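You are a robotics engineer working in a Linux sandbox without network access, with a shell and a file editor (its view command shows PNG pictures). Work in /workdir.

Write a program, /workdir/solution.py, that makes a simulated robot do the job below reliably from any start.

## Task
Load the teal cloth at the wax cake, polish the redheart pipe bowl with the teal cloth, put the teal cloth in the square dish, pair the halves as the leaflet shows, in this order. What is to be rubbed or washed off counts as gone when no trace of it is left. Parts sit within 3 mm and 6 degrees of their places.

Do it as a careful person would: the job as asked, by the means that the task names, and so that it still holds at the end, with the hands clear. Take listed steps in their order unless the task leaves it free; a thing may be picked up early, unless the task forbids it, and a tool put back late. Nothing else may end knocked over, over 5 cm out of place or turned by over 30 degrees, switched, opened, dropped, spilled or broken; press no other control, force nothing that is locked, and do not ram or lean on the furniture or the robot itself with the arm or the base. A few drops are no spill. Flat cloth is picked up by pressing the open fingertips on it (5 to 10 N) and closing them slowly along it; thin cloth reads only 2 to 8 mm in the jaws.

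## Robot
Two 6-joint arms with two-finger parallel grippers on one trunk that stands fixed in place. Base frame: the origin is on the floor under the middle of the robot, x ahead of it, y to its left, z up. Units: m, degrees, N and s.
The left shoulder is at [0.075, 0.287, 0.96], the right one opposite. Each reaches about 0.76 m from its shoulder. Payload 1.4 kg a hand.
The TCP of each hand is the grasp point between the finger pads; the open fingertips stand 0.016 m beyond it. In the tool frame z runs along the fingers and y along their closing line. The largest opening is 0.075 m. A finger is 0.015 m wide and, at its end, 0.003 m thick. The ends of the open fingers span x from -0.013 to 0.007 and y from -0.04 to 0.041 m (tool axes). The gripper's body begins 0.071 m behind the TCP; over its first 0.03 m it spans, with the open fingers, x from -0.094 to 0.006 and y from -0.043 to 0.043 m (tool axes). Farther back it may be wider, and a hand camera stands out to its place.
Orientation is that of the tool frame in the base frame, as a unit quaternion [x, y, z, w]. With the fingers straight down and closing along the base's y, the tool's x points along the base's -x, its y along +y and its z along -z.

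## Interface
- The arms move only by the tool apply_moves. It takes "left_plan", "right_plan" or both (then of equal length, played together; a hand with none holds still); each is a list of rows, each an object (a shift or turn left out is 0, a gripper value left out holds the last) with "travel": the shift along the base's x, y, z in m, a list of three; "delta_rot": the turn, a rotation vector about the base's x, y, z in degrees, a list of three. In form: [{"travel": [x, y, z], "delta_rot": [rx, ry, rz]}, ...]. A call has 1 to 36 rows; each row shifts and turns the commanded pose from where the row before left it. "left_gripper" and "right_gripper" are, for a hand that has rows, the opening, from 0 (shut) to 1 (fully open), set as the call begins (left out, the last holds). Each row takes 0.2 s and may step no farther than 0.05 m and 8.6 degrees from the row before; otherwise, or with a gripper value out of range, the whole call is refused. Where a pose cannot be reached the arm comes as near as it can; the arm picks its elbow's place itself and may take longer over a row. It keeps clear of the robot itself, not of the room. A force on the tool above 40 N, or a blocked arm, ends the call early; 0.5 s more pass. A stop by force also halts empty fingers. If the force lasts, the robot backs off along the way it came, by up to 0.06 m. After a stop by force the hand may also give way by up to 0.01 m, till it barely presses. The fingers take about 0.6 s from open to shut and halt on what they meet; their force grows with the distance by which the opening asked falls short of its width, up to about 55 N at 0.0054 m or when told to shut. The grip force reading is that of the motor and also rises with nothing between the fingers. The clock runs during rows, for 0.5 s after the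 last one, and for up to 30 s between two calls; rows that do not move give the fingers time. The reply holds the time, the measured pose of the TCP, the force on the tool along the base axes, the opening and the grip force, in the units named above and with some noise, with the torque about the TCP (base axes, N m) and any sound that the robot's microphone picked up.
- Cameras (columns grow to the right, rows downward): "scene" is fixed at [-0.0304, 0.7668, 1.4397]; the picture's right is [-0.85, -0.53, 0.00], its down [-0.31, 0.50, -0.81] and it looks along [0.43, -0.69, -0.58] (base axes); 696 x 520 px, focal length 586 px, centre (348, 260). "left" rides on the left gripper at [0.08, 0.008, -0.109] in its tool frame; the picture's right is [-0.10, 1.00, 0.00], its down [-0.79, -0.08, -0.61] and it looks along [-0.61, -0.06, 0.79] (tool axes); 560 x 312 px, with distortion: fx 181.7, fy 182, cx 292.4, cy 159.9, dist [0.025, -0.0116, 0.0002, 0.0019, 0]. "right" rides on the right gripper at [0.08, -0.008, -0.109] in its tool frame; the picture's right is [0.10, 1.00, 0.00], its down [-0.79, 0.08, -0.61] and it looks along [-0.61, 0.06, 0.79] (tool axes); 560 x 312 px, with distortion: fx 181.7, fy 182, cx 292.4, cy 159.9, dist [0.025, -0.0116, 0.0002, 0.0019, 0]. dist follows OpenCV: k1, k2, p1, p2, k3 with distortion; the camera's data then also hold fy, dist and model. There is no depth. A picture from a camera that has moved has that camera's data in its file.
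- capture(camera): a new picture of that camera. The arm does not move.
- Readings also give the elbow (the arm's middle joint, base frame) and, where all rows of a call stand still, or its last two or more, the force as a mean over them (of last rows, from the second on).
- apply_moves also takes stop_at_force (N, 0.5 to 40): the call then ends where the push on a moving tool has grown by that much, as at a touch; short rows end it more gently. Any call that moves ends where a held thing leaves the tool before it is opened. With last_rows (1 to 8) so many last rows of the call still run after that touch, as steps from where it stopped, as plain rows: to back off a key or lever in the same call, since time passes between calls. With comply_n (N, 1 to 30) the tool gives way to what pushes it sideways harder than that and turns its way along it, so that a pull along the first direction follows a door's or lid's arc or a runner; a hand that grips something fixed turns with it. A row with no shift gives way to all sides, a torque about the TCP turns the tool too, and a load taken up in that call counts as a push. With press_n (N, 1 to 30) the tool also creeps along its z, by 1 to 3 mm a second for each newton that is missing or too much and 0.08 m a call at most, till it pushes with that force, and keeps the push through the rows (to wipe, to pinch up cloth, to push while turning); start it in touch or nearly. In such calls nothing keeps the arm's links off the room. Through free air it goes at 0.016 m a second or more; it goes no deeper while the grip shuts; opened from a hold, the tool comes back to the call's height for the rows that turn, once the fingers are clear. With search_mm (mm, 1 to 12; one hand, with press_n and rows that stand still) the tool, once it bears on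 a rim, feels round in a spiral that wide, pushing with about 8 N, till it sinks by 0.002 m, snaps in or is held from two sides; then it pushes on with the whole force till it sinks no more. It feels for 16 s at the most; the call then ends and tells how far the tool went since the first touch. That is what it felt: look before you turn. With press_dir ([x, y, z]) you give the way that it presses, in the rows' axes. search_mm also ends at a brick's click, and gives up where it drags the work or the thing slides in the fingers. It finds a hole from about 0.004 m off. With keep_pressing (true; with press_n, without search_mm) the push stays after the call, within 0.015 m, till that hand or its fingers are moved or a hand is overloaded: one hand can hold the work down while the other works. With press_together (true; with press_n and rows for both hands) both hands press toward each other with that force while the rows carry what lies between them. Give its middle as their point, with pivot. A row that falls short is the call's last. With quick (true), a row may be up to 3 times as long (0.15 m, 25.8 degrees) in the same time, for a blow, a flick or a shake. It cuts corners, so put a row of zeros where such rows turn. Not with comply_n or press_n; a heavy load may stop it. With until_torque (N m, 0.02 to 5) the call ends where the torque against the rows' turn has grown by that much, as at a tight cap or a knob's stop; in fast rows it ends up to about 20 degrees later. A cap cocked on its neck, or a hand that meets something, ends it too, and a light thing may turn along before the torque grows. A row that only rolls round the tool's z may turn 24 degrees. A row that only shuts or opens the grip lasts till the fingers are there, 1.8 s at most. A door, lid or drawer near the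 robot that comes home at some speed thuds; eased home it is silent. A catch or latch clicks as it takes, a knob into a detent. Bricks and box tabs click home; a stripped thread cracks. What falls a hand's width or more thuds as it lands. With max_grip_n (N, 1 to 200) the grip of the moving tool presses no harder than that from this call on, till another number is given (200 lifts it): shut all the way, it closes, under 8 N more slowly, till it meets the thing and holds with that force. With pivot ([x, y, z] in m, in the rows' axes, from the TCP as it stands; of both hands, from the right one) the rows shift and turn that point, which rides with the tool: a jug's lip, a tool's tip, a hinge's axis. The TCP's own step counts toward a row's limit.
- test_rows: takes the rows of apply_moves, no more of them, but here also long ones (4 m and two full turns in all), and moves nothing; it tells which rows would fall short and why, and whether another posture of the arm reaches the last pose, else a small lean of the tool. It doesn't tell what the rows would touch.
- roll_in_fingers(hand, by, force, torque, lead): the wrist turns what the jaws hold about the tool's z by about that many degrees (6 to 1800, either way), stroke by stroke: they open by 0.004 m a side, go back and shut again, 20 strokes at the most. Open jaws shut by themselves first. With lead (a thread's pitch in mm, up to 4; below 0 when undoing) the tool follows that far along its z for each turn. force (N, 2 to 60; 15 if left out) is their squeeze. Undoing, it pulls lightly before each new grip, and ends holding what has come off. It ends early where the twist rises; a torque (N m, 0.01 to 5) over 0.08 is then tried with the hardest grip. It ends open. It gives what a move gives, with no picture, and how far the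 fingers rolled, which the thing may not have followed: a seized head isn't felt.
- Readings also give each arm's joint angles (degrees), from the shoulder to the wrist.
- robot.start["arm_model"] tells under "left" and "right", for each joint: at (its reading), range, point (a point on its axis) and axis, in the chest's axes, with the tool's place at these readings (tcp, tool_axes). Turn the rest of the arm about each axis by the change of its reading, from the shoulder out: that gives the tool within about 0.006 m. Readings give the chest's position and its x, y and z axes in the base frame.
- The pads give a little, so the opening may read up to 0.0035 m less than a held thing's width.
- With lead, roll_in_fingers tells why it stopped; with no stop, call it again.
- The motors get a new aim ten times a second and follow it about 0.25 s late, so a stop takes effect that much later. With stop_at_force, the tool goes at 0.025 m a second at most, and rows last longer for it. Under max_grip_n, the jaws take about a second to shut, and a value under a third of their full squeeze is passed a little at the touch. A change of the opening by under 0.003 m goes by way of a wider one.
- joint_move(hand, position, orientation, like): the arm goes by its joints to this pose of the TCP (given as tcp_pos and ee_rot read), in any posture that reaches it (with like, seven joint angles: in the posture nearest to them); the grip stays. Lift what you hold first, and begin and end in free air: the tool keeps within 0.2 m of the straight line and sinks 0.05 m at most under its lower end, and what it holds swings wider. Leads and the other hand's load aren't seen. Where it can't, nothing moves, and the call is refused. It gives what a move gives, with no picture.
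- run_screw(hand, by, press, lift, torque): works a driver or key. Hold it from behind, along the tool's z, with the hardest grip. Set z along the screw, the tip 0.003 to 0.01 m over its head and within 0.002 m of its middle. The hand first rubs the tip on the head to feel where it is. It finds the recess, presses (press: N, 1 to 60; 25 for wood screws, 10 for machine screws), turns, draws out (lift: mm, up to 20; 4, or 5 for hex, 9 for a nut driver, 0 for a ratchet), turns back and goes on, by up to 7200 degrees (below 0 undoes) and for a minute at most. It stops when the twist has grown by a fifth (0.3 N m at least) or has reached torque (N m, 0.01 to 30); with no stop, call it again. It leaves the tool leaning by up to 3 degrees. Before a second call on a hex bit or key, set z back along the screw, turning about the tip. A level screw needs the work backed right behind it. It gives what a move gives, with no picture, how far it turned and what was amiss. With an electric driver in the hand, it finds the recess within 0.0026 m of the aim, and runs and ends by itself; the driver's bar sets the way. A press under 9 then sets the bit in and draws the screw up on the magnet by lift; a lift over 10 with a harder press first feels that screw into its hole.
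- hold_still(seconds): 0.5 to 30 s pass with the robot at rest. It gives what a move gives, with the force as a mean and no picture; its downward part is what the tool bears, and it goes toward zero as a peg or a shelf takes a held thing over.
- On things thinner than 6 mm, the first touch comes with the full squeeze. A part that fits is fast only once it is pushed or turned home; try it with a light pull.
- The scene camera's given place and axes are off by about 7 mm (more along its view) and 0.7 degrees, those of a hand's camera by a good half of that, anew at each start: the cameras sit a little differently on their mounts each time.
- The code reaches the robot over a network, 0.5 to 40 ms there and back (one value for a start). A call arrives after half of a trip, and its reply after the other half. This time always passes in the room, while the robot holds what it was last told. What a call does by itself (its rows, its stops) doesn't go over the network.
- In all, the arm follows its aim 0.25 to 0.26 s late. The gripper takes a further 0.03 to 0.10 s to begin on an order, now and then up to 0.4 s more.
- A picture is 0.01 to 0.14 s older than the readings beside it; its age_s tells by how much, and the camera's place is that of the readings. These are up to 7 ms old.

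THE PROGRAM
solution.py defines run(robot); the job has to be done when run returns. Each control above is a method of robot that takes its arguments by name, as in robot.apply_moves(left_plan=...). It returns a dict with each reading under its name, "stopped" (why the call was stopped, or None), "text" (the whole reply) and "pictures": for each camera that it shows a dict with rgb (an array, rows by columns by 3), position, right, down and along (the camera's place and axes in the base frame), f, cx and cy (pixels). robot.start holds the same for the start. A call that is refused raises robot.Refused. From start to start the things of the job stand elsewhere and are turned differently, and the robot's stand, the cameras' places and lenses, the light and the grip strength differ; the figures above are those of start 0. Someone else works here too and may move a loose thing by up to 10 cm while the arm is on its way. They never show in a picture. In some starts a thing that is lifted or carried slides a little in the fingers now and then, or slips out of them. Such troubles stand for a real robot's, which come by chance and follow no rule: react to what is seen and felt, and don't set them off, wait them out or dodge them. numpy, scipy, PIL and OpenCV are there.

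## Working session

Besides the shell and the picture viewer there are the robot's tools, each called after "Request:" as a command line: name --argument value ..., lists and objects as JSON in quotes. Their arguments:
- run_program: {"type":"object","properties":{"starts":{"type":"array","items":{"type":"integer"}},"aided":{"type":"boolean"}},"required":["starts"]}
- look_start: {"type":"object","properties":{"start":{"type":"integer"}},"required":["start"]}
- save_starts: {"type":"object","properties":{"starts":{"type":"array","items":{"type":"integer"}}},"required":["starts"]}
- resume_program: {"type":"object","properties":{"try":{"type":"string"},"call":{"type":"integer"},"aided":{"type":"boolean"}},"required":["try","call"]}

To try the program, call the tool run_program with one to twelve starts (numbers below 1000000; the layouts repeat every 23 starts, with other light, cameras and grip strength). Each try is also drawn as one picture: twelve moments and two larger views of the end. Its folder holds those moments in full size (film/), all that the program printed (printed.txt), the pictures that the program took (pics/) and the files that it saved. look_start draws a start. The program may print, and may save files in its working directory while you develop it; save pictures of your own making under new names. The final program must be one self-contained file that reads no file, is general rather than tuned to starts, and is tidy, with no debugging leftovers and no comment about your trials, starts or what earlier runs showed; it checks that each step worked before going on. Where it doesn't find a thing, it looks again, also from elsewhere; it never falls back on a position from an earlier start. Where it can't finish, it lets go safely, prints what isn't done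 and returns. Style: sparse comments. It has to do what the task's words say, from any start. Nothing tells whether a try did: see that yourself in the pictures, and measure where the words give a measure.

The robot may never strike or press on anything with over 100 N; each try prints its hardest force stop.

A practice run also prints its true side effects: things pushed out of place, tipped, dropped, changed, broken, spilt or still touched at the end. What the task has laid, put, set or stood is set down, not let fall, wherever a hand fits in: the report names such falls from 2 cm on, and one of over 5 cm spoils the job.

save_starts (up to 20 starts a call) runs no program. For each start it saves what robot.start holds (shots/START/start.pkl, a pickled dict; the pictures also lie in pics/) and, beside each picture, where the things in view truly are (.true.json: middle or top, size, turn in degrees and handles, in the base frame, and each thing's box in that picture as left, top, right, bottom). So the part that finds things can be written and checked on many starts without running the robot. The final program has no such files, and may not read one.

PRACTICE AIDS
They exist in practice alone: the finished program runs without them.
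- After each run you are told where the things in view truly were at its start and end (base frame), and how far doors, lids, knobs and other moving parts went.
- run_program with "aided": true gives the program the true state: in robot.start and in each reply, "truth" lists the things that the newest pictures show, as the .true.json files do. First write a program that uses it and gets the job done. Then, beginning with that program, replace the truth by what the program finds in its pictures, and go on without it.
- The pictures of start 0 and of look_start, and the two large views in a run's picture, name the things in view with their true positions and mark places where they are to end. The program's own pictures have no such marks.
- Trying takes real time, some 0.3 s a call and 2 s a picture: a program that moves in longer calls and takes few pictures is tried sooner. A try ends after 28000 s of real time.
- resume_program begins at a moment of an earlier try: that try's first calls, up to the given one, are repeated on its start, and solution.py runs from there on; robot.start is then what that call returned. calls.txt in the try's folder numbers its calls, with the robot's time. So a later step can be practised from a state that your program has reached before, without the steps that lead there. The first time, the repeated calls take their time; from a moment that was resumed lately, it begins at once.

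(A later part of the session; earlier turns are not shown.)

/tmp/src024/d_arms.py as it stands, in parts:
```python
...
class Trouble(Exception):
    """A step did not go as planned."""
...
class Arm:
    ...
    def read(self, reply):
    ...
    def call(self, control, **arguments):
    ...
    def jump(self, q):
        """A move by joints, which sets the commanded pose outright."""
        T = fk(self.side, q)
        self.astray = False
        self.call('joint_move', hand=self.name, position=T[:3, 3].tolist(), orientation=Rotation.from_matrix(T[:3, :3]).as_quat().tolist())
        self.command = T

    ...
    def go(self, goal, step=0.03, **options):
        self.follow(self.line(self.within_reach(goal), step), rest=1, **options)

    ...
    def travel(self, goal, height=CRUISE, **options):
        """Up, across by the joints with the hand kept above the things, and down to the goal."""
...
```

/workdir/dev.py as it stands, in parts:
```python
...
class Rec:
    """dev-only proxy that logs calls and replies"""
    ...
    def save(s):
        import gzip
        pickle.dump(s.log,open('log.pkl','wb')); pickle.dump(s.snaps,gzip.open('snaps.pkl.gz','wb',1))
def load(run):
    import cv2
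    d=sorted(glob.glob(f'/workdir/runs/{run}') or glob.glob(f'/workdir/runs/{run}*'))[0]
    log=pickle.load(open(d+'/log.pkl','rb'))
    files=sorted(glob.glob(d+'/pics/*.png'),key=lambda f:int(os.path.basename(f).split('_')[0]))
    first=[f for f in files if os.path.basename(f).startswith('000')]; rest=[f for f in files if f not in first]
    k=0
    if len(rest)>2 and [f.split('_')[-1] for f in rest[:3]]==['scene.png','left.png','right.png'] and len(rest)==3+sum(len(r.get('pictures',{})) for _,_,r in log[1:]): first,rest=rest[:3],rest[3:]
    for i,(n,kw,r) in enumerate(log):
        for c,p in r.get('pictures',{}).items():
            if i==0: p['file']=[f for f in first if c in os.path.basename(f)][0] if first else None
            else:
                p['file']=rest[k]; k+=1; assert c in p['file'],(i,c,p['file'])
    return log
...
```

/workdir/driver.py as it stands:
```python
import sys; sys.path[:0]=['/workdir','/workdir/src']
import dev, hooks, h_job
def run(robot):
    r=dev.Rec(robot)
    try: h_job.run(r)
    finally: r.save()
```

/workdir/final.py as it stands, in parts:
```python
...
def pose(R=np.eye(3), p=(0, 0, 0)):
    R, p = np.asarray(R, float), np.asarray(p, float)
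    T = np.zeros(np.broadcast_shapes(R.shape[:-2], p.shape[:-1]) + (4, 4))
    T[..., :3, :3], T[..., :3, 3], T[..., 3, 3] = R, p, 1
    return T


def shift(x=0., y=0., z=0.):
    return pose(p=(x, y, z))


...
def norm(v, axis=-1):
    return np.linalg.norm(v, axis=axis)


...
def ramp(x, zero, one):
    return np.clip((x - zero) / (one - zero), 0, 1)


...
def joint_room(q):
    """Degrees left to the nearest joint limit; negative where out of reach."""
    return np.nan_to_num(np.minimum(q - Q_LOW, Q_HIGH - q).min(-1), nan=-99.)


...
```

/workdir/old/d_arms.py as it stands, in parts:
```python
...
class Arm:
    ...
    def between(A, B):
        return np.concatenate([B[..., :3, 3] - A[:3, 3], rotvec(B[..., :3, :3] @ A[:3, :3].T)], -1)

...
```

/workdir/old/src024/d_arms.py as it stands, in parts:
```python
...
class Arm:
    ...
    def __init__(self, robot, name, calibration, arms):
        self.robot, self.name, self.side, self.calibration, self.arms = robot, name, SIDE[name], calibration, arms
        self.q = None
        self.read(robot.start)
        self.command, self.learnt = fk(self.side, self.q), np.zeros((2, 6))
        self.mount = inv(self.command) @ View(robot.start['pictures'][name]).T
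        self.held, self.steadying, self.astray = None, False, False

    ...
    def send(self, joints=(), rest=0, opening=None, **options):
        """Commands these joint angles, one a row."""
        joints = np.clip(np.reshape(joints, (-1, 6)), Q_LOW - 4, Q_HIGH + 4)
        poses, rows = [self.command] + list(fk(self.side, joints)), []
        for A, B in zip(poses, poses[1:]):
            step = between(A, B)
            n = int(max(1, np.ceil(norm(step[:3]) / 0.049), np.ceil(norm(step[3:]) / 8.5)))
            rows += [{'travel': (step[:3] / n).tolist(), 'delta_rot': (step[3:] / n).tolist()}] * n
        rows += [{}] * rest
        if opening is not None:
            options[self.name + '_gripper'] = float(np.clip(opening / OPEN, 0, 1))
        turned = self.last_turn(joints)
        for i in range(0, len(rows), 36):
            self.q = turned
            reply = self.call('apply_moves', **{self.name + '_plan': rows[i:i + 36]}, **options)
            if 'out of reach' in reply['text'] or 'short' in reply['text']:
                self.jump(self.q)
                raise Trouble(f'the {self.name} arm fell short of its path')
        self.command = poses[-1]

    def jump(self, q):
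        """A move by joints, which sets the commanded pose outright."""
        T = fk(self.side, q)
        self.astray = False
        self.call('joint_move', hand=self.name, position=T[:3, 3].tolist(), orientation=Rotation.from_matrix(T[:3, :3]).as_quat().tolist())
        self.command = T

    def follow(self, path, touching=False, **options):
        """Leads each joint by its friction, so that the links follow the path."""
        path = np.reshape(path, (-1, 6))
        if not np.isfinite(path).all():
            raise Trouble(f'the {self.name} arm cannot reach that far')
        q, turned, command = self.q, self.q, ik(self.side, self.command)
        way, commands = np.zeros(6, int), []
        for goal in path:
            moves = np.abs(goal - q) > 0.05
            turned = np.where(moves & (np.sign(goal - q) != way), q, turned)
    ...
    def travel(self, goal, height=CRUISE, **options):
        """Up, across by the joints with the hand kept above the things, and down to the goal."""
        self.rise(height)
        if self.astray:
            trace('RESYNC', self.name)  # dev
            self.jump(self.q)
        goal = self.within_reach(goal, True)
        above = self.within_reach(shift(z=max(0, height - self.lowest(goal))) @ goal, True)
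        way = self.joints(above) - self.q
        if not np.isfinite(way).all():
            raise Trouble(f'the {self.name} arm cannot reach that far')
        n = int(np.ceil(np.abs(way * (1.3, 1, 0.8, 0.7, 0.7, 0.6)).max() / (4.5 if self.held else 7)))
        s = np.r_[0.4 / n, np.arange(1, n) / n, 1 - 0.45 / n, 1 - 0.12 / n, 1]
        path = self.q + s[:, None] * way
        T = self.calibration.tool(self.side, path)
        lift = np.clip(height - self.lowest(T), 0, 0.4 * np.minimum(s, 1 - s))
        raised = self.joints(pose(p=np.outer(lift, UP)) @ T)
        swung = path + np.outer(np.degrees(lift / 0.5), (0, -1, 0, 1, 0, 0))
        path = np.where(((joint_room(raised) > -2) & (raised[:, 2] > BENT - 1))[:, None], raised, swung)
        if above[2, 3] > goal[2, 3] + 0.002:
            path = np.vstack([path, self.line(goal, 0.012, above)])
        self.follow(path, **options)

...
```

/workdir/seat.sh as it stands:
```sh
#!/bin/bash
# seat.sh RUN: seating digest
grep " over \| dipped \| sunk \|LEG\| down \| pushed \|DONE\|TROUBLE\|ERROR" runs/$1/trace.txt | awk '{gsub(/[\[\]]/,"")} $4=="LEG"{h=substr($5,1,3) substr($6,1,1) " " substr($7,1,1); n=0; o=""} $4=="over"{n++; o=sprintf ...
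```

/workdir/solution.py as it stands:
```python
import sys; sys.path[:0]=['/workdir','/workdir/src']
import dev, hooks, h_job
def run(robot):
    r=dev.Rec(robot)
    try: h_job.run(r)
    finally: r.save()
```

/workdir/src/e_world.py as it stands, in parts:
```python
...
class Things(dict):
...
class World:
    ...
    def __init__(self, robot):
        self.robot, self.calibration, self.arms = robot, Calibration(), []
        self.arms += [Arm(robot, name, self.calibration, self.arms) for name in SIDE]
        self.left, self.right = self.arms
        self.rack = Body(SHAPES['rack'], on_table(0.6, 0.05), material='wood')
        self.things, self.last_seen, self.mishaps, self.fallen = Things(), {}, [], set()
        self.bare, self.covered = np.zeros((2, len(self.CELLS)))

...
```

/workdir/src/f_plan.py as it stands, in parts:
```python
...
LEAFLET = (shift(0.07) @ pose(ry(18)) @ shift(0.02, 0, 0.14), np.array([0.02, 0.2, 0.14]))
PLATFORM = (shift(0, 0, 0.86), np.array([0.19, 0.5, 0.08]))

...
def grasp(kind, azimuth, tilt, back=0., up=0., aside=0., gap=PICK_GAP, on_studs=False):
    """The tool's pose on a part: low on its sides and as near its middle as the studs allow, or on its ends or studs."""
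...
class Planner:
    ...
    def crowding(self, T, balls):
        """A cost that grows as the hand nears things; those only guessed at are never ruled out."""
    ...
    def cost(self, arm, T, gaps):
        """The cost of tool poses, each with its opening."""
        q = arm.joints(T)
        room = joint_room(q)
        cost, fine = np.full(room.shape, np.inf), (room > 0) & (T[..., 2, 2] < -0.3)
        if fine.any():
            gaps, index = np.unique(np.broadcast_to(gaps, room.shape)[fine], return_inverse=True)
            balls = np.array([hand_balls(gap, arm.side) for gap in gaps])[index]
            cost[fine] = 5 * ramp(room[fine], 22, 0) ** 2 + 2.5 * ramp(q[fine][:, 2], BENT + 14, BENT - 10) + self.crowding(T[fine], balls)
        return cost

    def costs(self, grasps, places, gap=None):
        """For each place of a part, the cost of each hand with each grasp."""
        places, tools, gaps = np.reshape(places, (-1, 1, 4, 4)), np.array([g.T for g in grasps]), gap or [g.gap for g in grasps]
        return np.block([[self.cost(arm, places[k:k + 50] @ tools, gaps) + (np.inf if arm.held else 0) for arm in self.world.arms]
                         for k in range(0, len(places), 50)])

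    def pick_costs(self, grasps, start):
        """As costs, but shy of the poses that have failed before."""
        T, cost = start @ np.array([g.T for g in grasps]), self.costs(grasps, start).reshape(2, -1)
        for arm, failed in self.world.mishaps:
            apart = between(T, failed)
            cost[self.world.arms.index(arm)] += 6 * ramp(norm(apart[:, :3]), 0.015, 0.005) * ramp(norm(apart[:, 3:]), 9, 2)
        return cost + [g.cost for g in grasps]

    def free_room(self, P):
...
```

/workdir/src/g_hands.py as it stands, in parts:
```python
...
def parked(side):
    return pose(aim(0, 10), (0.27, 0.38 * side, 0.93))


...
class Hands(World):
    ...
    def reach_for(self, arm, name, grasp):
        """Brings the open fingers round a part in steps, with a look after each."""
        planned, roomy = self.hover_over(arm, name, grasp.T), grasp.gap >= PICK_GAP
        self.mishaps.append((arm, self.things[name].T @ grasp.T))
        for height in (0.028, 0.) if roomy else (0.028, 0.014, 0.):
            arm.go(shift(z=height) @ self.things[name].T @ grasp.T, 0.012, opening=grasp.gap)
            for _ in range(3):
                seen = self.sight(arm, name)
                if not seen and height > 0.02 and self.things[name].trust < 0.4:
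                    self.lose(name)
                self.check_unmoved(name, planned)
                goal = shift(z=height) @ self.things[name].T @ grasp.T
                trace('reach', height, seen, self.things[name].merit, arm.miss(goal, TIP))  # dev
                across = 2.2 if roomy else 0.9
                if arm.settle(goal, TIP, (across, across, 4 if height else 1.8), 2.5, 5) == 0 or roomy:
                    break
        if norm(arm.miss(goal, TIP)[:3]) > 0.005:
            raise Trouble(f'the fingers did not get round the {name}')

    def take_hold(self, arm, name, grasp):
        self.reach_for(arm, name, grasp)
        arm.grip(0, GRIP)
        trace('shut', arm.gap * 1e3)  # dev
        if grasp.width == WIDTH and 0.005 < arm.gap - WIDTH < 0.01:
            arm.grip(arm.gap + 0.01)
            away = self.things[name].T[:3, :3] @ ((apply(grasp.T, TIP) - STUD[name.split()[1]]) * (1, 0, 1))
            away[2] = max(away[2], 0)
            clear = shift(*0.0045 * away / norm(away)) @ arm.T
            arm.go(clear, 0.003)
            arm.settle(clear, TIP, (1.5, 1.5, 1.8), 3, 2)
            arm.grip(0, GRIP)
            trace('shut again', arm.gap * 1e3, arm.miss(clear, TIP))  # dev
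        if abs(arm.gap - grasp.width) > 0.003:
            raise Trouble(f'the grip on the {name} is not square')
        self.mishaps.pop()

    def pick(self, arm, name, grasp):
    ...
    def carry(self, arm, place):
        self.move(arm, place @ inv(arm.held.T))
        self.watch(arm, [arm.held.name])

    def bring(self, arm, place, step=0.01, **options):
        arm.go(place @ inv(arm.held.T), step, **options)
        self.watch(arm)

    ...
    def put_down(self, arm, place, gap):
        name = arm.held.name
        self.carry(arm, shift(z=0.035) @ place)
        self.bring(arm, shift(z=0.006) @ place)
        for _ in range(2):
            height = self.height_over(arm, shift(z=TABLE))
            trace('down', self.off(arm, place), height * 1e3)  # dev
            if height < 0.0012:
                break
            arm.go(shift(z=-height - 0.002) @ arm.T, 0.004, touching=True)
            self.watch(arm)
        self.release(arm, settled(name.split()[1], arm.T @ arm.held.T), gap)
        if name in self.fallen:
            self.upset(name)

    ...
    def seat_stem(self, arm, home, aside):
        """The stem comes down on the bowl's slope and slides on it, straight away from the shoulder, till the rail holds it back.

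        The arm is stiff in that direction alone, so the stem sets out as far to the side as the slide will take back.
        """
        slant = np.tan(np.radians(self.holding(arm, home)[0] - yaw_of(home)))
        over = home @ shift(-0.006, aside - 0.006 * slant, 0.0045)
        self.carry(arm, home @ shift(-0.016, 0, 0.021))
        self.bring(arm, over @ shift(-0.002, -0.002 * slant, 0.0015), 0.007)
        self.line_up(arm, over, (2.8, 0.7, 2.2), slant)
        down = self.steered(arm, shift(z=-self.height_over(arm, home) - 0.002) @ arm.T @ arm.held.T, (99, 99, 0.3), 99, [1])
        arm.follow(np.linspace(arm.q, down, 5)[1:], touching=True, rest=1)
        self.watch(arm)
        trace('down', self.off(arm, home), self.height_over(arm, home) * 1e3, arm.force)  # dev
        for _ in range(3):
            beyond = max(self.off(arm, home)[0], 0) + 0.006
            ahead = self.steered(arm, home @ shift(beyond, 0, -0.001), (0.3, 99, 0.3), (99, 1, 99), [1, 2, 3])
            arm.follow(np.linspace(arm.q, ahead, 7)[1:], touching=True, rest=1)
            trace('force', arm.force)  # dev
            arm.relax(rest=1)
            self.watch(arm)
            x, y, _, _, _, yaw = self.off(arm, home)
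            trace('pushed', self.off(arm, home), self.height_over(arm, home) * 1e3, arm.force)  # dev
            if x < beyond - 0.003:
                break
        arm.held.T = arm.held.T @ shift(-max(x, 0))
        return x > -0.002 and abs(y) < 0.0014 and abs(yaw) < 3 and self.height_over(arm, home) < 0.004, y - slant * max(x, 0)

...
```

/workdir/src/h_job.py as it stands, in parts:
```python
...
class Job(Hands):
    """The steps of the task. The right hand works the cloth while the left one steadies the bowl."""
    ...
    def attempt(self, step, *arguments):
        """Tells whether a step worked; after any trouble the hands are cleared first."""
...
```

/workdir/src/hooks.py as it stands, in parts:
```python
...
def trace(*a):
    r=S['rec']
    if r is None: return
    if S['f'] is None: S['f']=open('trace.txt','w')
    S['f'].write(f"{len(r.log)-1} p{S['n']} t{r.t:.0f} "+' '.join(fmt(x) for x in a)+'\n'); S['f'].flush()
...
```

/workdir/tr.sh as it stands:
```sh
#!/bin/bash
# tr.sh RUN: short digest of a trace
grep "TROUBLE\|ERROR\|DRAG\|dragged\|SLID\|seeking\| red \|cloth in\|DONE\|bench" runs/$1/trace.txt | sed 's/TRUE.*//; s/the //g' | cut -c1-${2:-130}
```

Request:
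run_program --starts '[34,58]' --aided true

```text
start 34: the program ran to its end; ended at 1126 s after 656 calls; force stops 0; side effects: none; picture: runs/029_start34/film.png
truly, at the start (base frame, m): teal cloth middle [0.505, -0.098, 0.742], its own corners [[0.458, -0.051, 0.742], [0.467, -0.15, 0.742], [0.551, -0.145, 0.742], [0.542, -0.045, 0.742]], 100% lying open; wax cake middle [0.399, -0.082, 0.755], turned 9.0 degrees; redheart pipe bowl middle [0.428, -0.39, 0.757], turned 49.0 degrees; square dish top [0.278, -0.335, 0.744], turned -92.0 degrees; boxwood pipe bowl middle [0.773, 0.238, 0.757], turned 22.0 degrees; boxwood pipe stem middle [0.397, -0.195, 0.745], turned -9.0 degrees; purpleheart pipe bowl middle [0.43, 0.245, 0.757], turned 19.0 degrees; purpleheart pipe stem middle [0.643, -0.219, 0.745], turned -14.0 degrees; holly pipe bowl middle [0.638, 0.214, 0.757], turned -38.0 degrees; holly pipe stem middle [0.553, -0.216, 0.745], turned -6.0 degrees; ebony pipe bowl middle [0.532, 0.138, 0.757], turned -151.0 degrees; ebony pipe stem middle [0.637, -0.316, 0.745], turned 0.0 degrees; redheart pipe stem middle [0.53, -0.29, 0.745], turned 4.0 degrees; square dish middle [0.278, -0.335, 0.748], turned -92.0 degrees; small drill bush middle [0.475, 0.389, 0.758], turned -90.0 degrees; small drill bush middle [0.475, 0.431, 0.758], turned -90.0 degrees
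truly, at the end (base frame, m): teal cloth middle [0.273, -0.334, 0.755], its own corners [[0.271, -0.289, 0.746], [0.243, -0.294, 0.745], [0.247, -0.377, 0.746], [0.267, -0.373, 0.745]], 49% lying open; wax cake middle [0.399, -0.082, 0.755], turned 9.0 degrees; redheart pipe bowl middle [0.635, -0.114, 0.767], turned 0.0 degrees; square dish top [0.278, -0.335, 0.744], turned -92.0 degrees; boxwood pipe bowl middle [0.635, 0.134, 0.767], turned 0.0 degrees; boxwood pipe stem middle [0.636, 0.133, 0.783], turned 0.0 degrees; purpleheart pipe bowl middle [0.635, 0.072, 0.767], turned -1.0 degrees; purpleheart pipe stem middle [0.636, 0.072, 0.783], turned 0.0 degrees; holly pipe bowl middle [0.635, 0.009, 0.767], turned 0.0 degrees; holly pipe stem middle [0.635, 0.01, 0.784], turned 0.0 degrees; ebony pipe bowl middle [0.635, -0.052, 0.767], turned 0.0 degrees; ebony pipe stem middle [0.635, -0.052, 0.784], turned 0.0 degrees; redheart pipe stem middle [0.635, -0.114, 0.783], turned 0.0 degrees; square dish middle [0.278, -0.335, 0.748], turned -92.0 degrees; small drill bush middle [0.475, 0.389, 0.758], turned -90.0 degrees; small drill bush middle [0.475, 0.431, 0.758], turned -90.0 degrees
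Setback: the left arm was stopped: stopped in row 8 (left hand): the held thing left the tool; the commanded pose is now the measured one.
Setback: the fingers did not get round the boxwood bowl.
Setback: the boxwood bowl is not where it was.
Done.

start 58: the program ran to its end; ended at 986 s after 781 calls; force stops 0; side effects: wj ebony stem is still touched; picture: runs/029_start58/film.png
truly, at the start (base frame, m): teal cloth middle [0.505, 0.052, 0.742], its own corners [[0.458, 0.099, 0.742], [0.467, 0.0, 0.742], [0.551, 0.005, 0.742], [0.542, 0.105, 0.742]], 100% lying open; wax cake middle [0.42, -0.044, 0.755], turned 75.0 degrees; redheart pipe bowl middle [0.464, -0.251, 0.757], turned 37.0 degrees; square dish top [0.3, -0.188, 0.744], turned 104.0 degrees; boxwood pipe bowl middle [0.421, 0.173, 0.757], turned 136.0 degrees; boxwood pipe stem middle [0.427, -0.163, 0.745], turned 19.0 degrees; purpleheart pipe bowl middle [0.412, 0.502, 0.757], turned -149.0 degrees; purpleheart pipe stem middle [0.737, 0.016, 0.745], turned -2.0 degrees; holly pipe bowl middle [0.496, 0.341, 0.757], turned 173.0 degrees; holly pipe stem middle [0.559, -0.05, 0.745], turned 11.0 degrees; ebony pipe bowl middle [0.426, 0.316, 0.757], turned -175.0 degrees; ebony pipe stem middle [0.651, -0.163, 0.745], turned 3.0 degrees; redheart pipe stem middle [0.689, -0.088, 0.745], turned 1.0 degrees; square dish middle [0.3, -0.188, 0.748], turned 104.0 degrees
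truly, at the end (base frame, m): teal cloth middle [0.298, -0.19, 0.756], its own corners [[0.242, -0.186, 0.761], [0.268, -0.232, 0.75], [0.35, -0.213, 0.746], [0.314, -0.184, 0.749]], 63% lying open; wax cake middle [0.42, -0.044, 0.755], turned 75.0 degrees; redheart pipe bowl middle [0.635, 0.036, 0.767], turned -1.0 degrees; square dish top [0.3, -0.188, 0.744], turned 104.0 degrees; boxwood pipe bowl middle [0.635, 0.284, 0.767], turned 0.0 degrees; boxwood pipe stem middle [0.636, 0.284, 0.783], turned 0.0 degrees; purpleheart pipe bowl middle [0.635, 0.222, 0.767], turned 0.0 degrees; purpleheart pipe stem middle [0.737, 0.016, 0.745], turned -2.0 degrees; holly pipe bowl middle [0.635, 0.16, 0.767], turned 0.0 degrees; holly pipe stem middle [0.635, 0.16, 0.784], turned 1.0 degrees; ebony pipe bowl middle [0.635, 0.098, 0.767], turned 0.0 degrees; ebony pipe stem middle [0.338, -0.03, 0.816], turned 2.0 degrees; redheart pipe stem middle [0.689, -0.088, 0.745], turned 1.0 degrees; square dish middle [0.3, -0.188, 0.748], turned 104.0 degrees
e left arm was refused: it found no way there; nothing moved.
Setback while clearing the hands: a move of the left arm was refused: it found no way there; nothing moved.
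Setback while clearing the hands: a move of the left arm was refused: it found no way there; nothing moved.
Setback while clearing the hands: a move of the left arm was refused: it found no way there; nothing moved.
Setback: no hand can get at the purpleheart bowl.
Setback while clearing the hands: a move of the left arm was refused: it found no way there; nothing moved.
Setback while clearing the hands: a move of the left arm was refused: it found no way there; nothing moved.
Setback while clearing the hands: a move of the left arm was refused: it found no way there; nothing moved.
Setback: no hand can get at the ebony bowl.
Setback while clearing the hands: a move of the left arm was refused: it found no way there; nothing moved.
Setback while clearing the hands: a move of the left arm was refused: it found no way there; nothing moved.
Setback while clearing the hands: a move of the left arm was refused: it found no way there; nothing moved.
Setback: these are not in their places: purpleheart stem, ebony stem, redheart stem, redheart bowl, purpleheart bowl, ebony bowl.
Setback while clearing the hands: a move of the left arm was refused: it found no way there; nothing moved.
Setback while clearing the hands: a move of the left arm was refused: it found no way there; nothing moved.
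Setback while clearing the hands: a move of the left arm was refused: it found no way there; nothing moved.
Setback: a move of the left arm was refused: it found no way there; nothing moved.
Setback while clearing the hands: a move of the left arm was refused: it found no way there; nothing moved.
Setback while clearing the hands: a move of the left arm was refused: it found no way there; nothing moved.
Setback while clearing the hands: a move of the left arm was refused: it found no way there; nothing moved.
Setback: a move of the left arm was refused: it found no way there; nothing moved.
Setback while clearing the hands: a move of the left arm was refused: it found no way there; nothing moved.
Setback while clearing the hands: a move of the left arm was refused: it found no way there; nothing moved.
Setback while clearing the hands: a move of the left arm was refused: it found no way there; nothing moved.
Not done: pairing the halves (a move of the left arm was refused: it found no way there; nothing moved)
```

```bash
cd /workdir
./tr.sh 029_start58 110 | grep -v "in recovery" | head -40; python - <<'E'
import sys; sys.path[:0]=['/workdir','/workdir/src']
import dev,numpy as np
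from h_job import *
L=dev.load('029_start58')
k=[i for i,(n,kw,r) in enumerate(L) if 'refused' in r][0]
print(k)
for i in range(k-7,k+3):
    n,kw,r=L[i]
    print(i,n,{a:(len(b) if 'plan' in a else np.round(b,3).tolist() if a in('position','orientation') else b) for a,b in kw.items()},r.get('refused',''),r.get('left_tcp_pos'),r.get('left_joint angles'),r.get('stopped'))
print(r.get('right_tcp_pos'))
E
```

```text
33 p14 t55 bench [inf] 0.00
77 p31 t119 bench [0.6] 0.00
112 p40 t194 red [42.9 46.6 49.8 53.3 57.1]
125 p42 t227 red [51.8 56.2 60.0 64.0 67.4]
136 p44 t252 red [88.3 95.4 98.6 101.5 106.1]
147 p46 t278 red [87.1 95.1 99.1 102.6 108.0]
161 p50 t308 cloth in dish [-3.9 3.4 3.0] 1.00 
185 p60 t347 DONE redheart bowl 
228 p78 t418 DONE boxwood bowl 
274 p96 t495 DONE purpleheart bowl 
320 p114 t570 DONE holly bowl 
364 p132 t644 DONE ebony bowl 
434 p159 t737 DONE boxwood stem 
464 p168 t777 DONE holly stem 
548 p201 t891 TROUBLE ebony stem does not go into its place
557 p201 t899 TROUBLE a move of left arm was refused: it found no way there; nothing moved
563 p201 t902 seeking purpleheart stem [736.8 23.8 746.7]
565 p201 t902 TROUBLE a move of left arm was refused: it found no way there; nothing moved
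573 p201 t906 TROUBLE a move of left arm was refused: it found no way there; nothing moved
581 p201 t909 TROUBLE a move of left arm was refused: it found no way there; nothing moved
589 p201 t912 TROUBLE a move of left arm was refused: it found no way there; nothing moved
597 p201 t915 TROUBLE a move of left arm was refused: it found no way there; nothing moved
605 p201 t918 TROUBLE a move of left arm was refused: it found no way there; nothing moved
611 p201 t920 seeking purpleheart stem [736.8 23.8 746.7]
613 p201 t921 TROUBLE a move of left arm was refused: it found no way there; nothing moved
621 p201 t924 TROUBLE a move of left arm was refused: it found no way there; nothing moved
627 p201 t926 TROUBLE no hand can get at purpleheart bowl
633 p201 t929 TROUBLE no hand can get at purpleheart bowl
639 p201 t931 seeking ebony stem [506.9 39.4 747.3]
641 p201 t932 TROUBLE a move of left arm was refused: it found no way there; nothing moved
649 p201 t935 TROUBLE a move of left arm was refused: it found no way there; nothing moved
655 p201 t937 TROUBLE no hand can get at ebony bowl
661 p201 t940 TROUBLE no hand can get at ebony bowl
667 p201 t942 TROUBLE no hand can get at purpleheart bowl
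673 p201 t944 TROUBLE no hand can get at ebony bowl
681 p201 t948 TROUBLE a move of left arm was refused: it found no way there; nothing moved
687 p201 t950 TROUBLE no hand can get at purpleheart bowl
693 p201 t952 TROUBLE no hand can get at ebony bowl
701 p201 t955 TROUBLE a move of left arm was refused: it found no way there; nothing moved
707 p201 t958 TROUBLE no hand can get at purpleheart bowl
551
544 apply_moves {'left_plan': 6}  [0.6215, 0.0939, 0.8086] [22.9, 56.2, 0.0, 68.2, 15.5, 105.4, 20.8] None
545 capture {'camera': 'left'}  None None None
546 apply_moves {'left_plan': 8}  [0.6254, 0.0924, 0.8071] [22.9, 58.7, 0.0, 63.0, 19.9, 105.4, 20.8] None
547 apply_moves {'left_plan': 2}  [0.6252, 0.0915, 0.8088] [23.0, 58.6, 0.0, 62.9, 20.1, 105.4, 20.8] None
548 capture {'camera': 'left'}  None None None
549 apply_moves {'left_plan': 8}  [0.6238, 0.0928, 0.8439] [23.0, 55.5, 0.0, 60.3, 25.8, 105.4, 20.8] None
550 apply_moves {'left_plan': 26}  [0.3198, -0.0413, 0.8354] [65.1, 28.9, 0.0, 110.6, 16.9, 135.3, 59.4] None
551 joint_move {'hand': 'left', 'position': [0.321, -0.041, 0.836], 'orientation': [-0.035, 0.906, 0.009, 0.421]} it found no way there; nothing moved None None None
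552 apply_moves {'left_plan': 20}  [0.3207, -0.0418, 0.8365] [65.1, 28.8, 0.0, 110.6, 16.7, 135.7, 59.8] None
553 joint_move {'hand': 'left', 'position': [0.322, -0.041, 0.837], 'orientation': [-0.039, 0.905, 0.007, 0.424]} it found no way there; nothing moved None None None
None
```

```bash
cd /workdir && python - <<'E'
import sys; sys.path[:0]=['/workdir','/workdir/src']
import dev,numpy as np
from h_job import *
L=dev.load('029_start58')
for i in (550,552,554):
    n,kw,r=L[i]; print(i,r['text'][:420].replace('\n',' / '))
    P=np.array([x.get('travel',[0,0,0]) for x in kw['left_plan']]); print(np.round(np.cumsum(P,0)[::3]*1e3).astype(int).tolist())
print(L[550][2]['right_tcp_pos'],L[550][2]['left_elbow'])
import glob,pickle,re
from collections import Counter
for d in sorted(glob.glob('runs/0[12]*')):
    try: L=pickle.load(open(d+'/log.pkl','rb'))
    except Exception: continue
    for i,(n,kw,r) in enumerate(L):
        t=r.get('refused') or r.get('text','')
        if ('refused' in r or 'short' in t or 'out of reach' in t) and '029_start58' not in d: print(d[5:],i,n,t[:170].replace('\n',' / '))
E
sed -n '/^4[6-9][0-9] /,/^551 /p' runs/029_start58/trace.txt | grep -v "reach\|force" | cut -c1-150 | head -60
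```

```text
550 t: 897.1 / left_tcp_pos: [0.3198, -0.0413, 0.8354] / left_ee_rot: [-0.034, 0.906, 0.009, 0.422] / left_contact_force: [2.6, -7.1, -2.8] / left_wrist_torque: [0.14, 0.17, -0.11] / left_finger_gap: 0.025 / left_finger_force: 38.8 / left_joint angles: [65.1, 28.9, 0.0, 110.6, 16.9, 135.3, 59.4] / left_elbow: [0.122, 0.1658, 1.1911] / left hand out of reach, approached as far as the arm can: row 15 (row 15: the arm would meet the robot's 
[[-10, 4, -20], [-47, -45, -12], [-120, -95, -15], [-196, -125, -19], [-270, -136, -25], [-337, -129, -30], [-374, -117, -33], [-378, -110, -69], [-378, -110, -87]]
552 t: 897.9 / left_tcp_pos: [0.3207, -0.0418, 0.8365] / left_ee_rot: [-0.038, 0.904, 0.007, 0.425] / left_contact_force: [2.7, -7.2, -1.7] / left_wrist_torque: [0.1, 0.13, -0.09] / left_finger_gap: 0.025 / left_finger_force: 39.2 / left_joint angles: [65.1, 28.8, 0.0, 110.6, 16.7, 135.7, 59.8] / left_elbow: [0.122, 0.1669, 1.191] / left hand out of reach, approached as far as the arm can: row 1 (row 1: the arm would meet the robot's body
[[-44, -18, -5], [-178, -74, -20], [-311, -129, -34], [-344, -129, -31], [-375, -117, -33], [-378, -110, -69], [-378, -110, -87]]
554 t: 898.6 / left_tcp_pos: [0.3207, -0.0417, 0.8365] / left_ee_rot: [-0.038, 0.904, 0.007, 0.425] / left_contact_force: [3.0, -7.9, -2.4] / left_wrist_torque: [0.08, 0.15, -0.07] / left_finger_gap: 0.025 / left_finger_force: 39.0 / left_joint angles: [65.1, 28.8, 0.0, 110.7, 16.7, 135.7, 59.8] / left_elbow: [0.122, 0.1669, 1.191] / left hand out of reach, approached as far as the arm can: row 1 (row 1: the arm would meet the robot's bod
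[[-44, -19, -4], [-175, -78, -17], [-307, -136, -30], [-344, -129, -31], [-375, -117, -33], [-378, -110, -69], [-378, -110, -87]]
[0.2707, -0.3931, 0.9274] [0.122, 0.1658, 1.1911]
013_start0 73 apply_moves t: 141.9 / left_tcp_pos: [0.4095, -0.119, 0.8337] / left_ee_rot: [0.419, 0.893, -0.068, 0.149] / left_contact_force: [-10.5, 13.7, -1.0] / left_wrist_torque: [-0.14, 0.0, -0.12] / 
015_start0 380 apply_moves t: 541.2 / left_tcp_pos: [0.3257, 0.0294, 0.8286] / left_ee_rot: [-0.044, 0.892, 0.01, 0.45] / left_contact_force: [4.3, -5.5, -4.3] / left_wrist_torque: [-0.06, 0.0, -0.11] / left
015_start0 383 apply_moves t: 544.2 / left_tcp_pos: [0.3254, 0.0321, 0.845] / left_ee_rot: [-0.046, 0.891, 0.013, 0.451] / left_contact_force: [0.6, -3.1, -0.8] / left_wrist_torque: [0.03, 0.0, 0.01] / left_
025_start14 124 apply_moves t: 268.1 / left_tcp_pos: [0.2458, 0.364, 0.9247] / left_ee_rot: [-0.016, 0.996, 0.011, 0.084] / left_contact_force: [1.6, -0.1, 0.8] / left_wrist_torque: [0.04, 0.07, 0.07] / left_
025_start14 136 apply_moves t: 290.8 / left_tcp_pos: [0.246, 0.364, 0.9248] / left_ee_rot: [-0.016, 0.996, 0.011, 0.084] / left_contact_force: [1.2, -0.3, -0.7] / left_wrist_torque: [0.02, 0.12, 0.08] / left_
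025_start14 147 apply_moves t: 311.9 / left_tcp_pos: [0.2462, 0.364, 0.9249] / left_ee_rot: [-0.016, 0.996, 0.011, 0.085] / left_contact_force: [1.0, 0.8, 0.3] / left_wrist_torque: [0.0, 0.06, 0.02] / left_fi
461 p167 t773 pushed [0.5 0.4 0.2 0.1 -1.6 -0.0] -0.44 [2.6 -2.1 0.7]
464 p168 t777 examine holly stem [-0.6 0.6 0.2 0.0 -0.2 0.3] 0.69 0.69 TRUE [0.0, 0.0, 44.0] 1.0 0
464 p168 t777 DONE holly stem TRUE [0.0, 0.0, 44.0] 1.0 0
464 p168 t777 LEG ebony stem right False 20.00 tilt 38.00 gap 52.00 [510.0 40.0] 0.00
472 p171 t793 shut 25.00
473 p172 t793 in hand [-2.2 -0.2 -3.2 0.3 0.1 -0.3]
478 p174 t803 down [-0.6 -1.3 4.9 -0.0 -0.0 -0.0] 4.90
480 p175 t805 down [0.4 -0.4 0.6 0.4 -0.5 0.0] 0.35
483 p176 t810 LEG ebony stem left True 10.00 tilt 52.00 gap 52.00 [634.0 105.3] -0.40
495 p179 t834 shut 25.00
496 p180 t834 in hand [0.1 -0.6 -2.8 1.8 2.3 -0.3]
501 p182 t844 over [-2.8 -0.3 0.7 0.0 0.1 -0.1] -0.41
504 p183 t846 over [-0.2 1.2 1.7 0.4 -0.5 0.2] -0.41
506 p184 t847 over [1.6 -0.4 1.7 0.2 -0.6 -0.1] -0.41
508 p185 t849 down [-4.4 2.7 0.6 0.4 -0.2 -0.1] 0.39 [-6.9 2.0 3.3]
511 p186 t852 pushed [-2.2 1.6 0.8 1.0 1.4 0.1] -0.04 [-2.9 0.4 1.0]
516 p188 t858 over [-1.4 1.6 -0.1 0.2 0.3 0.1] -0.42
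519 p189 t860 over [1.5 0.1 2.5 -0.1 -0.5 -0.2] -0.42
521 p190 t862 down [-4.4 2.7 1.7 0.2 -0.0 -0.1] 1.67 [-2.9 1.1 3.2]
524 p191 t866 pushed [-2.2 1.7 0.6 0.7 1.5 0.0] -0.13 [-2.7 1.3 1.2]
529 p193 t872 over [-1.9 0.7 0.4 0.3 0.2 0.0] -0.42
531 p194 t874 down [-6.6 1.6 0.3 0.4 0.3 0.0] 0.04 [-5.8 2.3 2.7]
534 p195 t877 pushed [-2.2 -0.4 0.6 0.8 1.4 0.1] -0.17 [3.6 -1.5 0.8]
539 p197 t884 over [-3.3 2.2 -3.8 0.3 0.6 -0.0] -0.42
541 p198 t885 over [-0.5 0.9 -1.2 -0.0 -0.3 -0.1] -0.42
543 p199 t886 over [1.0 -0.4 -0.2 -0.4 -0.8 -0.3] -0.42
545 p200 t888 down [-5.0 1.2 0.9 -0.3 -0.3 -0.3] 0.70 [-5.7 2.3 3.1]
548 p201 t891 pushed [-2.1 -0.2 0.4 0.3 1.2 -0.1] -0.18 [0.9 0.2 0.4]
548 p201 t891 TROUBLE the ebony stem does not go into its place
551 p201 t897 TROUBLE in recovery a move of the left arm was refused: it found no way there; nothing moved
```

```bash
cd /workdir && python - <<'E'
def sub(p,*pairs):
    s=open(p).read()
    for a,b in pairs:
        assert s.count(a)==1,(p,a,s.count(a))
        s=s.replace(a,b)
    open(p,'w').write(s)
sub('src/d_arms.py',
("""                self.jump(self.q)
                raise Trouble(f'the {self.name} arm fell short of its path')""","""                self.command, self.astray = fk(self.side, self.q), True
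                self.resync()
                raise Trouble(f'the {self.name} arm fell short of its path')"""),
("""        self.astray = False
        self.call('joint_move', hand=self.name, position=T[:3, 3].tolist(), orientation=Rotation.from_matrix(T[:3, :3]).as_quat().tolist())
        self.command = T
""","""        self.call('joint_move', hand=self.name, position=T[:3, 3].tolist(), orientation=Rotation.from_matrix(T[:3, :3]).as_quat().tolist())
        self.command, self.astray = T, False

    def resync(self):
        \"\"\"Makes the command known again. Moves by joints are refused close to the robot, so the hand may have to back away.\"\"\"
        for step in ((0.012, 0, 0.004), (0.012, 0.01, 0.006), (0, 0.012, 0.012)):
            try:
                return self.jump(self.q)
            except Trouble:
                self.call('apply_moves', **{self.name + '_plan': [{'travel': np.multiply(step, (1, self.side, 1)).tolist()}] * 3})
                self.command = fk(self.side, self.q)
"""),
("""            trace('RESYNC', self.name)  # dev
            self.jump(self.q)
""","""            trace('RESYNC', self.name)  # dev
            self.resync()
"""),
("self.held, self.steadying, self.astray = None, False, False","self.held, self.steadying, self.astray, self.mishaps = None, False, False, []"))
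sub('src/e_world.py',("self.things, self.last_seen, self.mishaps, self.fallen = Things(), {}, [], set()","self.things, self.last_seen, self.fallen = Things(), {}, set()"))
sub('src/f_plan.py',
("PLATFORM = (shift(0, 0, 0.86), np.array([0.19, 0.5, 0.08]))","PLATFORM = (shift(0, 0, 0.82), np.array([0.19, 0.5, 0.12]))"),
('''        """The cost of tool poses, each with its opening."""''','''        """The cost of tool poses, each with its opening; those that have failed before cost more."""'''),
("""self.crowding(T[fine], balls)
        return cost
""","""self.crowding(T[fine], balls)
        for failed in arm.mishaps:
            cost += 6 * ramp(norm((T - failed)[..., :3, 3]), 0.015, 0.005) * ramp(norm((T - failed)[..., :3, :3], (-2, -1)), 0.22, 0.05)
        return cost
"""),
('''        """As costs, but shy of the poses that have failed before."""
        T, cost = start @ np.array([g.T for g in grasps]), self.costs(grasps, start).reshape(2, -1)
        for arm, failed in self.world.mishaps:
            apart = between(T, failed)
            cost[self.world.arms.index(arm)] += 6 * ramp(norm(apart[:, :3]), 0.015, 0.005) * ramp(norm(apart[:, 3:]), 9, 2)
        return cost + [g.cost for g in grasps]
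''','''        return self.costs(grasps, start).reshape(2, -1) + [g.cost for g in grasps]
'''))
sub('src/g_hands.py',
("self.mishaps.append((arm, self.things[name].T @ grasp.T))","arm.mishaps.append(self.things[name].T @ grasp.T)"),
("""is not square')
        self.mishaps.pop()""","""is not square')
        arm.mishaps.pop()"""),
("""            self.mishaps.pop()
            arm.go(shift(*way""","""            arm.mishaps.pop()
            arm.go(shift(*way"""),
("""        name = arm.held.name
        self.carry(arm, shift(z=0.035) @ place)
        self.bring(arm, shift(z=0.006) @ place)
""","""        name = arm.held.name
        arm.mishaps.append(place @ inv(arm.held.T))
        self.carry(arm, shift(z=0.035) @ place)
        self.bring(arm, shift(z=0.006) @ place)
        arm.mishaps.pop()
"""),
("return x > -0.002 and abs(y)","return x > -0.004 and abs(y)"))
E
grep -n mishaps src/*.py t*.py | cut -c1-120
cat > x_body.py <<'E'
import sys; sys.path[:0]=['/workdir','/workdir/src']
import dev, hooks
from h_job import *
def run(robot):
    r=dev.Rec(robot)
    try:
        j=Job(r)
        for a in j.arms: a.jump(ik(a.side,parked(a.side)))
        L,R=j.arms
        def show(tag,a): print(tag,np.round(a.T[:3,3]*1e3),a.astray,[(n,(x.get('refused') or x['text'].split('elbow')[-1][28:150])) for n,kw,x in r.log[k:]])
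        for arm,T in ((L,pose(aim(0,50),(.25,-.04,.83))),(R,pose(aim(-100,10),(.19,-.36,.86))),(L,pose(aim(0,45),(.22,.3,.85)))):
            k=len(r.log)
            print(j.attempt(j.move,arm,T)); show('a',arm); k=len(r.log)
            print(j.attempt(j.park,arm)); show('b',arm)
        R.travel(pose(aim(30,20),(.42,0,.88))); R.steadying=True; k=len(r.log)
        print(j.attempt(j.move,L,pose(aim(-30,20),(.42,0.02,.88)))); show('c',L); k=len(r.log)
        print(j.attempt(j.park,L),j.attempt(j.park,R)); show('d',L)
    except Exception:
        print(__import__('traceback').format_exc())
    finally: r.save()
E
cp x_body.py solution.py
```

```text
src/d_arms.py:86:        self.held, self.steadying, self.astray, self.mishaps = None, False, False, []
src/f_plan.py:118:        for failed in arm.mishaps:
src/g_hands.py:135:        arm.mishaps.append(self.things[name].T @ grasp.T)
src/g_hands.py:166:        arm.mishaps.pop()
src/g_hands.py:212:        arm.mishaps.append(place @ inv(arm.held.T))
src/g_hands.py:215:        arm.mishaps.pop()
src/g_hands.py:324:            arm.mishaps.pop()
```

Request:
run_program --starts '[0]' --aided true

```text
start 0: the program ran to its end; ended at 38 s after 19 calls; force stops 0; side effects: none; picture: runs/030_start0/film.png
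truly, at the start (base frame, m): teal cloth middle [0.455, 0.002, 0.742], its own corners [[0.408, 0.049, 0.742], [0.417, -0.05, 0.742], [0.501, -0.044, 0.742], [0.492, 0.055, 0.742]], 100% lying open; wax cake middle [0.429, -0.115, 0.755], turned 23.0 degrees; redheart pipe bowl middle [0.343, -0.306, 0.757], turned -136.0 degrees; square dish top [0.27, -0.134, 0.744], turned -99.0 degrees; boxwood pipe bowl middle [0.445, 0.311, 0.757], turned -57.0 degrees; boxwood pipe stem middle [0.55, -0.263, 0.745], turned -21.0 degrees; purpleheart pipe bowl middle [0.504, 0.418, 0.757], turned 29.0 degrees; purpleheart pipe stem middle [0.598, -0.115, 0.745], turned -29.0 degrees; holly pipe bowl middle [0.591, 0.424, 0.757], turned 133.0 degrees; holly pipe stem middle [0.523, -0.109, 0.745], turned 5.0 degrees; ebony pipe bowl middle [0.407, 0.244, 0.757], turned 2.0 degrees; ebony pipe stem middle [0.632, -0.183, 0.745], turned 20.0 degrees; redheart pipe stem middle [0.519, -0.185, 0.745], turned 17.0 degrees; square dish middle [0.27, -0.134, 0.748], turned -99.0 degrees
truly, at the end (base frame, m): teal cloth middle [0.455, 0.002, 0.742], its own corners [[0.408, 0.049, 0.742], [0.417, -0.05, 0.742], [0.501, -0.044, 0.742], [0.492, 0.055, 0.742]], 100% lying open; wax cake middle [0.429, -0.115, 0.755], turned 23.0 degrees; redheart pipe bowl middle [0.343, -0.306, 0.757], turned -136.0 degrees; square dish top [0.27, -0.134, 0.744], turned -99.0 degrees; boxwood pipe bowl middle [0.445, 0.311, 0.757], turned -57.0 degrees; boxwood pipe stem middle [0.55, -0.263, 0.745], turned -21.0 degrees; purpleheart pipe bowl middle [0.504, 0.418, 0.757], turned 29.0 degrees; purpleheart pipe stem middle [0.598, -0.115, 0.745], turned -29.0 degrees; holly pipe bowl middle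 [0.591, 0.424, 0.757], turned 133.0 degrees; holly pipe stem middle [0.523, -0.109, 0.745], turned 5.0 degrees; ebony pipe bowl middle [0.407, 0.244, 0.757], turned 2.0 degrees; redheart pipe stem middle [0.519, -0.185, 0.745], turned 17.0 degrees; small drill bush middle [0.425, 0.489, 0.758], turned -90.0 degrees; small drill bush middle [0.425, 0.531, 0.758], turned -90.0 degrees; small drill bush middle [0.465, 0.489, 0.758], turned -90.0 degrees; small drill bush middle [0.465, 0.531, 0.758], turned -90.0 degrees
Setback: the left arm fell short of its path.
False
a [302.  25. 843.] False [('apply_moves', "left joints allow a turn about the tool's z of: [180.0, 0.0]\nchest position: [0.0001, 0.0, 0.9601]\nchest axes: [[1.0, 0.0,"), ('joint_move', 'chest position: [0.0001, 0.0, 0.9601]\nchest axes: [[1.0, 0.0, 0.0], [0.0, 1.0, 0.0], [0.0, 0.0, 1.0]]')]
True
b [269. 380. 930.] False [('apply_moves', "eft joints allow a turn about the tool's z of: [100.0, -150.0]\nchest position: [0.0001, 0.0, 0.9601]\nchest axes: [[1.0, 0.")]
Setback: the right arm fell short of its path.
False
a [ 204. -359.  878.] False [('apply_moves', "right hand out of reach, approached as far as the arm can: row 14 (row 14: the arm would meet the robot's body; short by 0"), ('joint_move', 'chest position: [0.0001, 0.0, 0.9601]\nchest axes: [[1.0, 0.0, 0.0], [0.0, 1.0, 0.0], [0.0, 0.0, 1.0]]')]
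True
b [ 269. -381.  931.] False [('apply_moves', "ht joints allow a turn about the tool's z of: [150.0, -100.0]\nchest position: [0.0001, 0.0, 0.9601]\nchest axes: [[1.0, 0.0")]
Setback: the left arm fell short of its path.
False
a [238. 345. 920.] False [('apply_moves', "t joints allow a turn about the tool's z of: [110.0, 0.0]\nchest position: [0.0001, 0.0, 0.9601]\nchest axes: [[1.0, 0.0, 0."), ('joint_move', 'st position: [0.0001, 0.0, 0.9601]\nchest axes: [[1.0, 0.0, 0.0], [0.0, 1.0, 0.0], [0.0, 0.0, 1.0]]')]
True
b [238. 345. 920.] False []
Setback: the left arm fell short of its path.
False
c [490. 149. 949.] False [('apply_moves', "ft joints allow a turn about the tool's z of: [0.0, -110.0]\nchest position: [0.0001, 0.0, 0.9601]\nchest axes: [[1.0, -0.00"), ('joint_move', 'it found no way there; nothing moved'), ('apply_moves', "eft joints allow a turn about the tool's z of: [10.0, -100.0]\nchest position: [0.0001, 0.0, 0.9601]\nchest axes: [[1.0, 0.0"), ('joint_move', 'it found no way there; nothing moved'), ('apply_moves', "ft joints allow a turn about the tool's z of: [40.0, -100.0]\nchest position: [0.0001, 0.0, 0.9601]\nchest axes: [[1.0, 0.0,"), ('joint_move', 'est position: [0.0001, 0.0, 0.9601]\nchest axes: [[1.0, 0.0, 0.0], [0.0, 1.0, 0.0], [0.0, 0.0, 1.0]]')]
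True True
d [266. 380. 928.] False [('apply_moves', "ft joints allow a turn about the tool's z of: [100.0, -150.0]\nchest position: [0.0001, 0.0, 0.9601]\nchest axes: [[1.0, 0.0"), ('apply_moves', "ight joints allow a turn about the tool's z of: [150.0, -100.0]\nchest position: [0.0001, 0.0, 0.9601]\nchest axes: [[1.0, 0")]
```

```bash
cd /workdir && cp driver.py solution.py; grep "TROUBLE\|DRAG\|dragged\|SLID\|seeking\|nipped\|recognise\|LEG boxwood bowl\|RESYNC" runs/029_start34/trace.txt | sed 's/the //g' | cut -c1-190; ./seat.sh 029_start34 | grep -E "^...s " ;./seat.sh 029_start58 | grep -E "^...s "| head -3; grep " force " runs/029_start34/trace.txt | awk '{printf "%s %s %s | ",$5,$6,$7}'
```

```text
288 p100 t508 LEG boxwood bowl left True 46.13 tilt 54.00 gap 38.00 [642.0 136.4] -0.01
288 p100 t508 DRAG boxwood bowl True left [-80.0 0.0 0.0] [-3.2 -7.0 31.7] [-9, 72, 56, -13, 10, 5] TRUE [138.0, 228.0, 17.0] 22.0 0
297 p103 t529 nipped 25.60
302 p104 t538 LEG boxwood bowl left True 11.78 tilt 45.00 gap 52.00 [642.0 136.4] -0.01
312 p108 t553 TROUBLE left arm was stopped: stopped in row 8 (left hand): held thing left tool; commanded pose is now measured one
312 p108 t553 RESYNC left
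314 p108 t559 RESYNC right
480 p166 t801 seeking boxwood bowl [695.9 234.7 840.7]
489 p170 t818 recognise boxwood bowl [47782.0 59416.9 87605.7 49.3 26.1 39.0] [671.3 263.2 755.6] -19.04 TRUE [31.0, 255.0, 17.0] -19.0 90
489 p170 t818 LEG boxwood bowl left False 13.27 tilt 132.00 gap 66.70 [271.7 14.2] 173.13
505 p173 t843 TROUBLE fingers did not get round boxwood bowl
507 p173 t847 seeking boxwood bowl [680.9 260.4 756.4]
515 p177 t861 recognise boxwood bowl [49064.3 57732.8 88383.0 45.7 26.7 37.2] [671.0 263.8 755.9] -18.89 TRUE [31.0, 255.0, 17.0] -19.0 90
515 p177 t861 LEG boxwood bowl left False 14.26 tilt 124.00 gap 66.70 [271.7 14.2] 173.13
519 p179 t872 TROUBLE boxwood bowl is not where it was
521 p179 t876 seeking boxwood bowl [671.3 264.4 756.5]
529 p183 t889 recognise boxwood bowl [47953.7 58274.6 83207.1 54.6 30.0 36.5] [653.8 270.9 755.9] -22.78 TRUE [14.0, 261.0, 17.0] -23.0 90
529 p183 t889 LEG boxwood bowl left False 11.77 tilt 132.00 gap 66.70 [271.7 14.2] 173.13
541 p187 t917 SLID [1.2 0.1 3.4 0.1 -2.0 0.1] 0.18 0.82
550 p192 t926 seeking boxwood bowl [271.3 -0.7 756.5]
550 p192 t926 seeking boxwood bowl [271.3 -0.7 756.5]
550 p192 t926 seeking boxwood bowl [361.3 -0.7 756.5]
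561 p195 t958 recognise boxwood bowl [45217.7 60594.6 91935.3 63.9 26.3 32.5] [271.7 -0.7 757.4] 174.18 TRUE [-369.0, -16.0, 17.0] 173.0 90
561 p195 t958 LEG boxwood bowl right False 5.65 tilt 36.00 gap 66.70 [390.0 40.0] -120.00
583 p204 t994 seeking boxwood bowl [390.1 41.4 754.3]
593 p208 t1016 recognise boxwood bowl [90538.2 67529.7 54187.2 57.8 32.8 31.5] [390.3 41.2 755.8] -120.87 TRUE [-251.0, 28.0, 17.0] -121.0 0
593 p208 t1016 LEG boxwood bowl left True 12.72 tilt 33.00 gap 52.00 [642.0 136.4] -0.01
purs l p123 n1 x-2.0 y0.8 s-0.47 | x-8.0 y4.0 z1.1 | x1.0 y0.4 z0.3 T 1.0, 62.0, 43.0
ebos r p134 n3 x1.0 y0.5 s0.48 | x-4.7 y-3.1 z0.2 | x2.9 y0.8 z1.4 T 0.0, -62.0, 44.0
hols l p154 n3 x0.1 y-0.4 s-0.61 | x-6.4 y4.1 z1.1 | x-1.5 y0.7 z1.4 T 0.0, 0.0, 44.0
reds r p164 n2 x-1.3 y-0.7 s0.35 | x-7.3 y-3.3 z-0.1 | x2.0 y0.1 z-0.1 T 0.0, -124.0, 43.0
boxs l p226 n3 x-2.3 y1.0 s-0.34 | x-8.2 y3.4 z0.4 | x3.5 y-0.3 z0.2 | x3.5 y-0.5 z0.3 T 1.0, 123.0, 43.0
boxs l p152 n4 x-0.7 y1.3 s-0.03 | x-6.7 y1.6 z0.5 | x0.5 y1.4 z0.5
boxs l p157 n2 x1.7 y0.6 s-0.03 | x-4.7 y0.1 z0.6 | x0.0 y-0.1 z0.5 T 1.0, 124.0, 43.0
hols l p166 n1 x-2.3 y0.7 s-0.27 | x-9.3 y3.0 z0.1 | x0.5 y0.4 z0.2 T 0.0, 0.0, 44.0
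[-16.4 7.9 1.2] | [-1.7 -1.2 5.5] | [-18.2 11.6 4.1] | [-15.2 -4.4 2.2] | [-12.4 4.4 1.7] | [-16.7 6.0 3.1] | 
```

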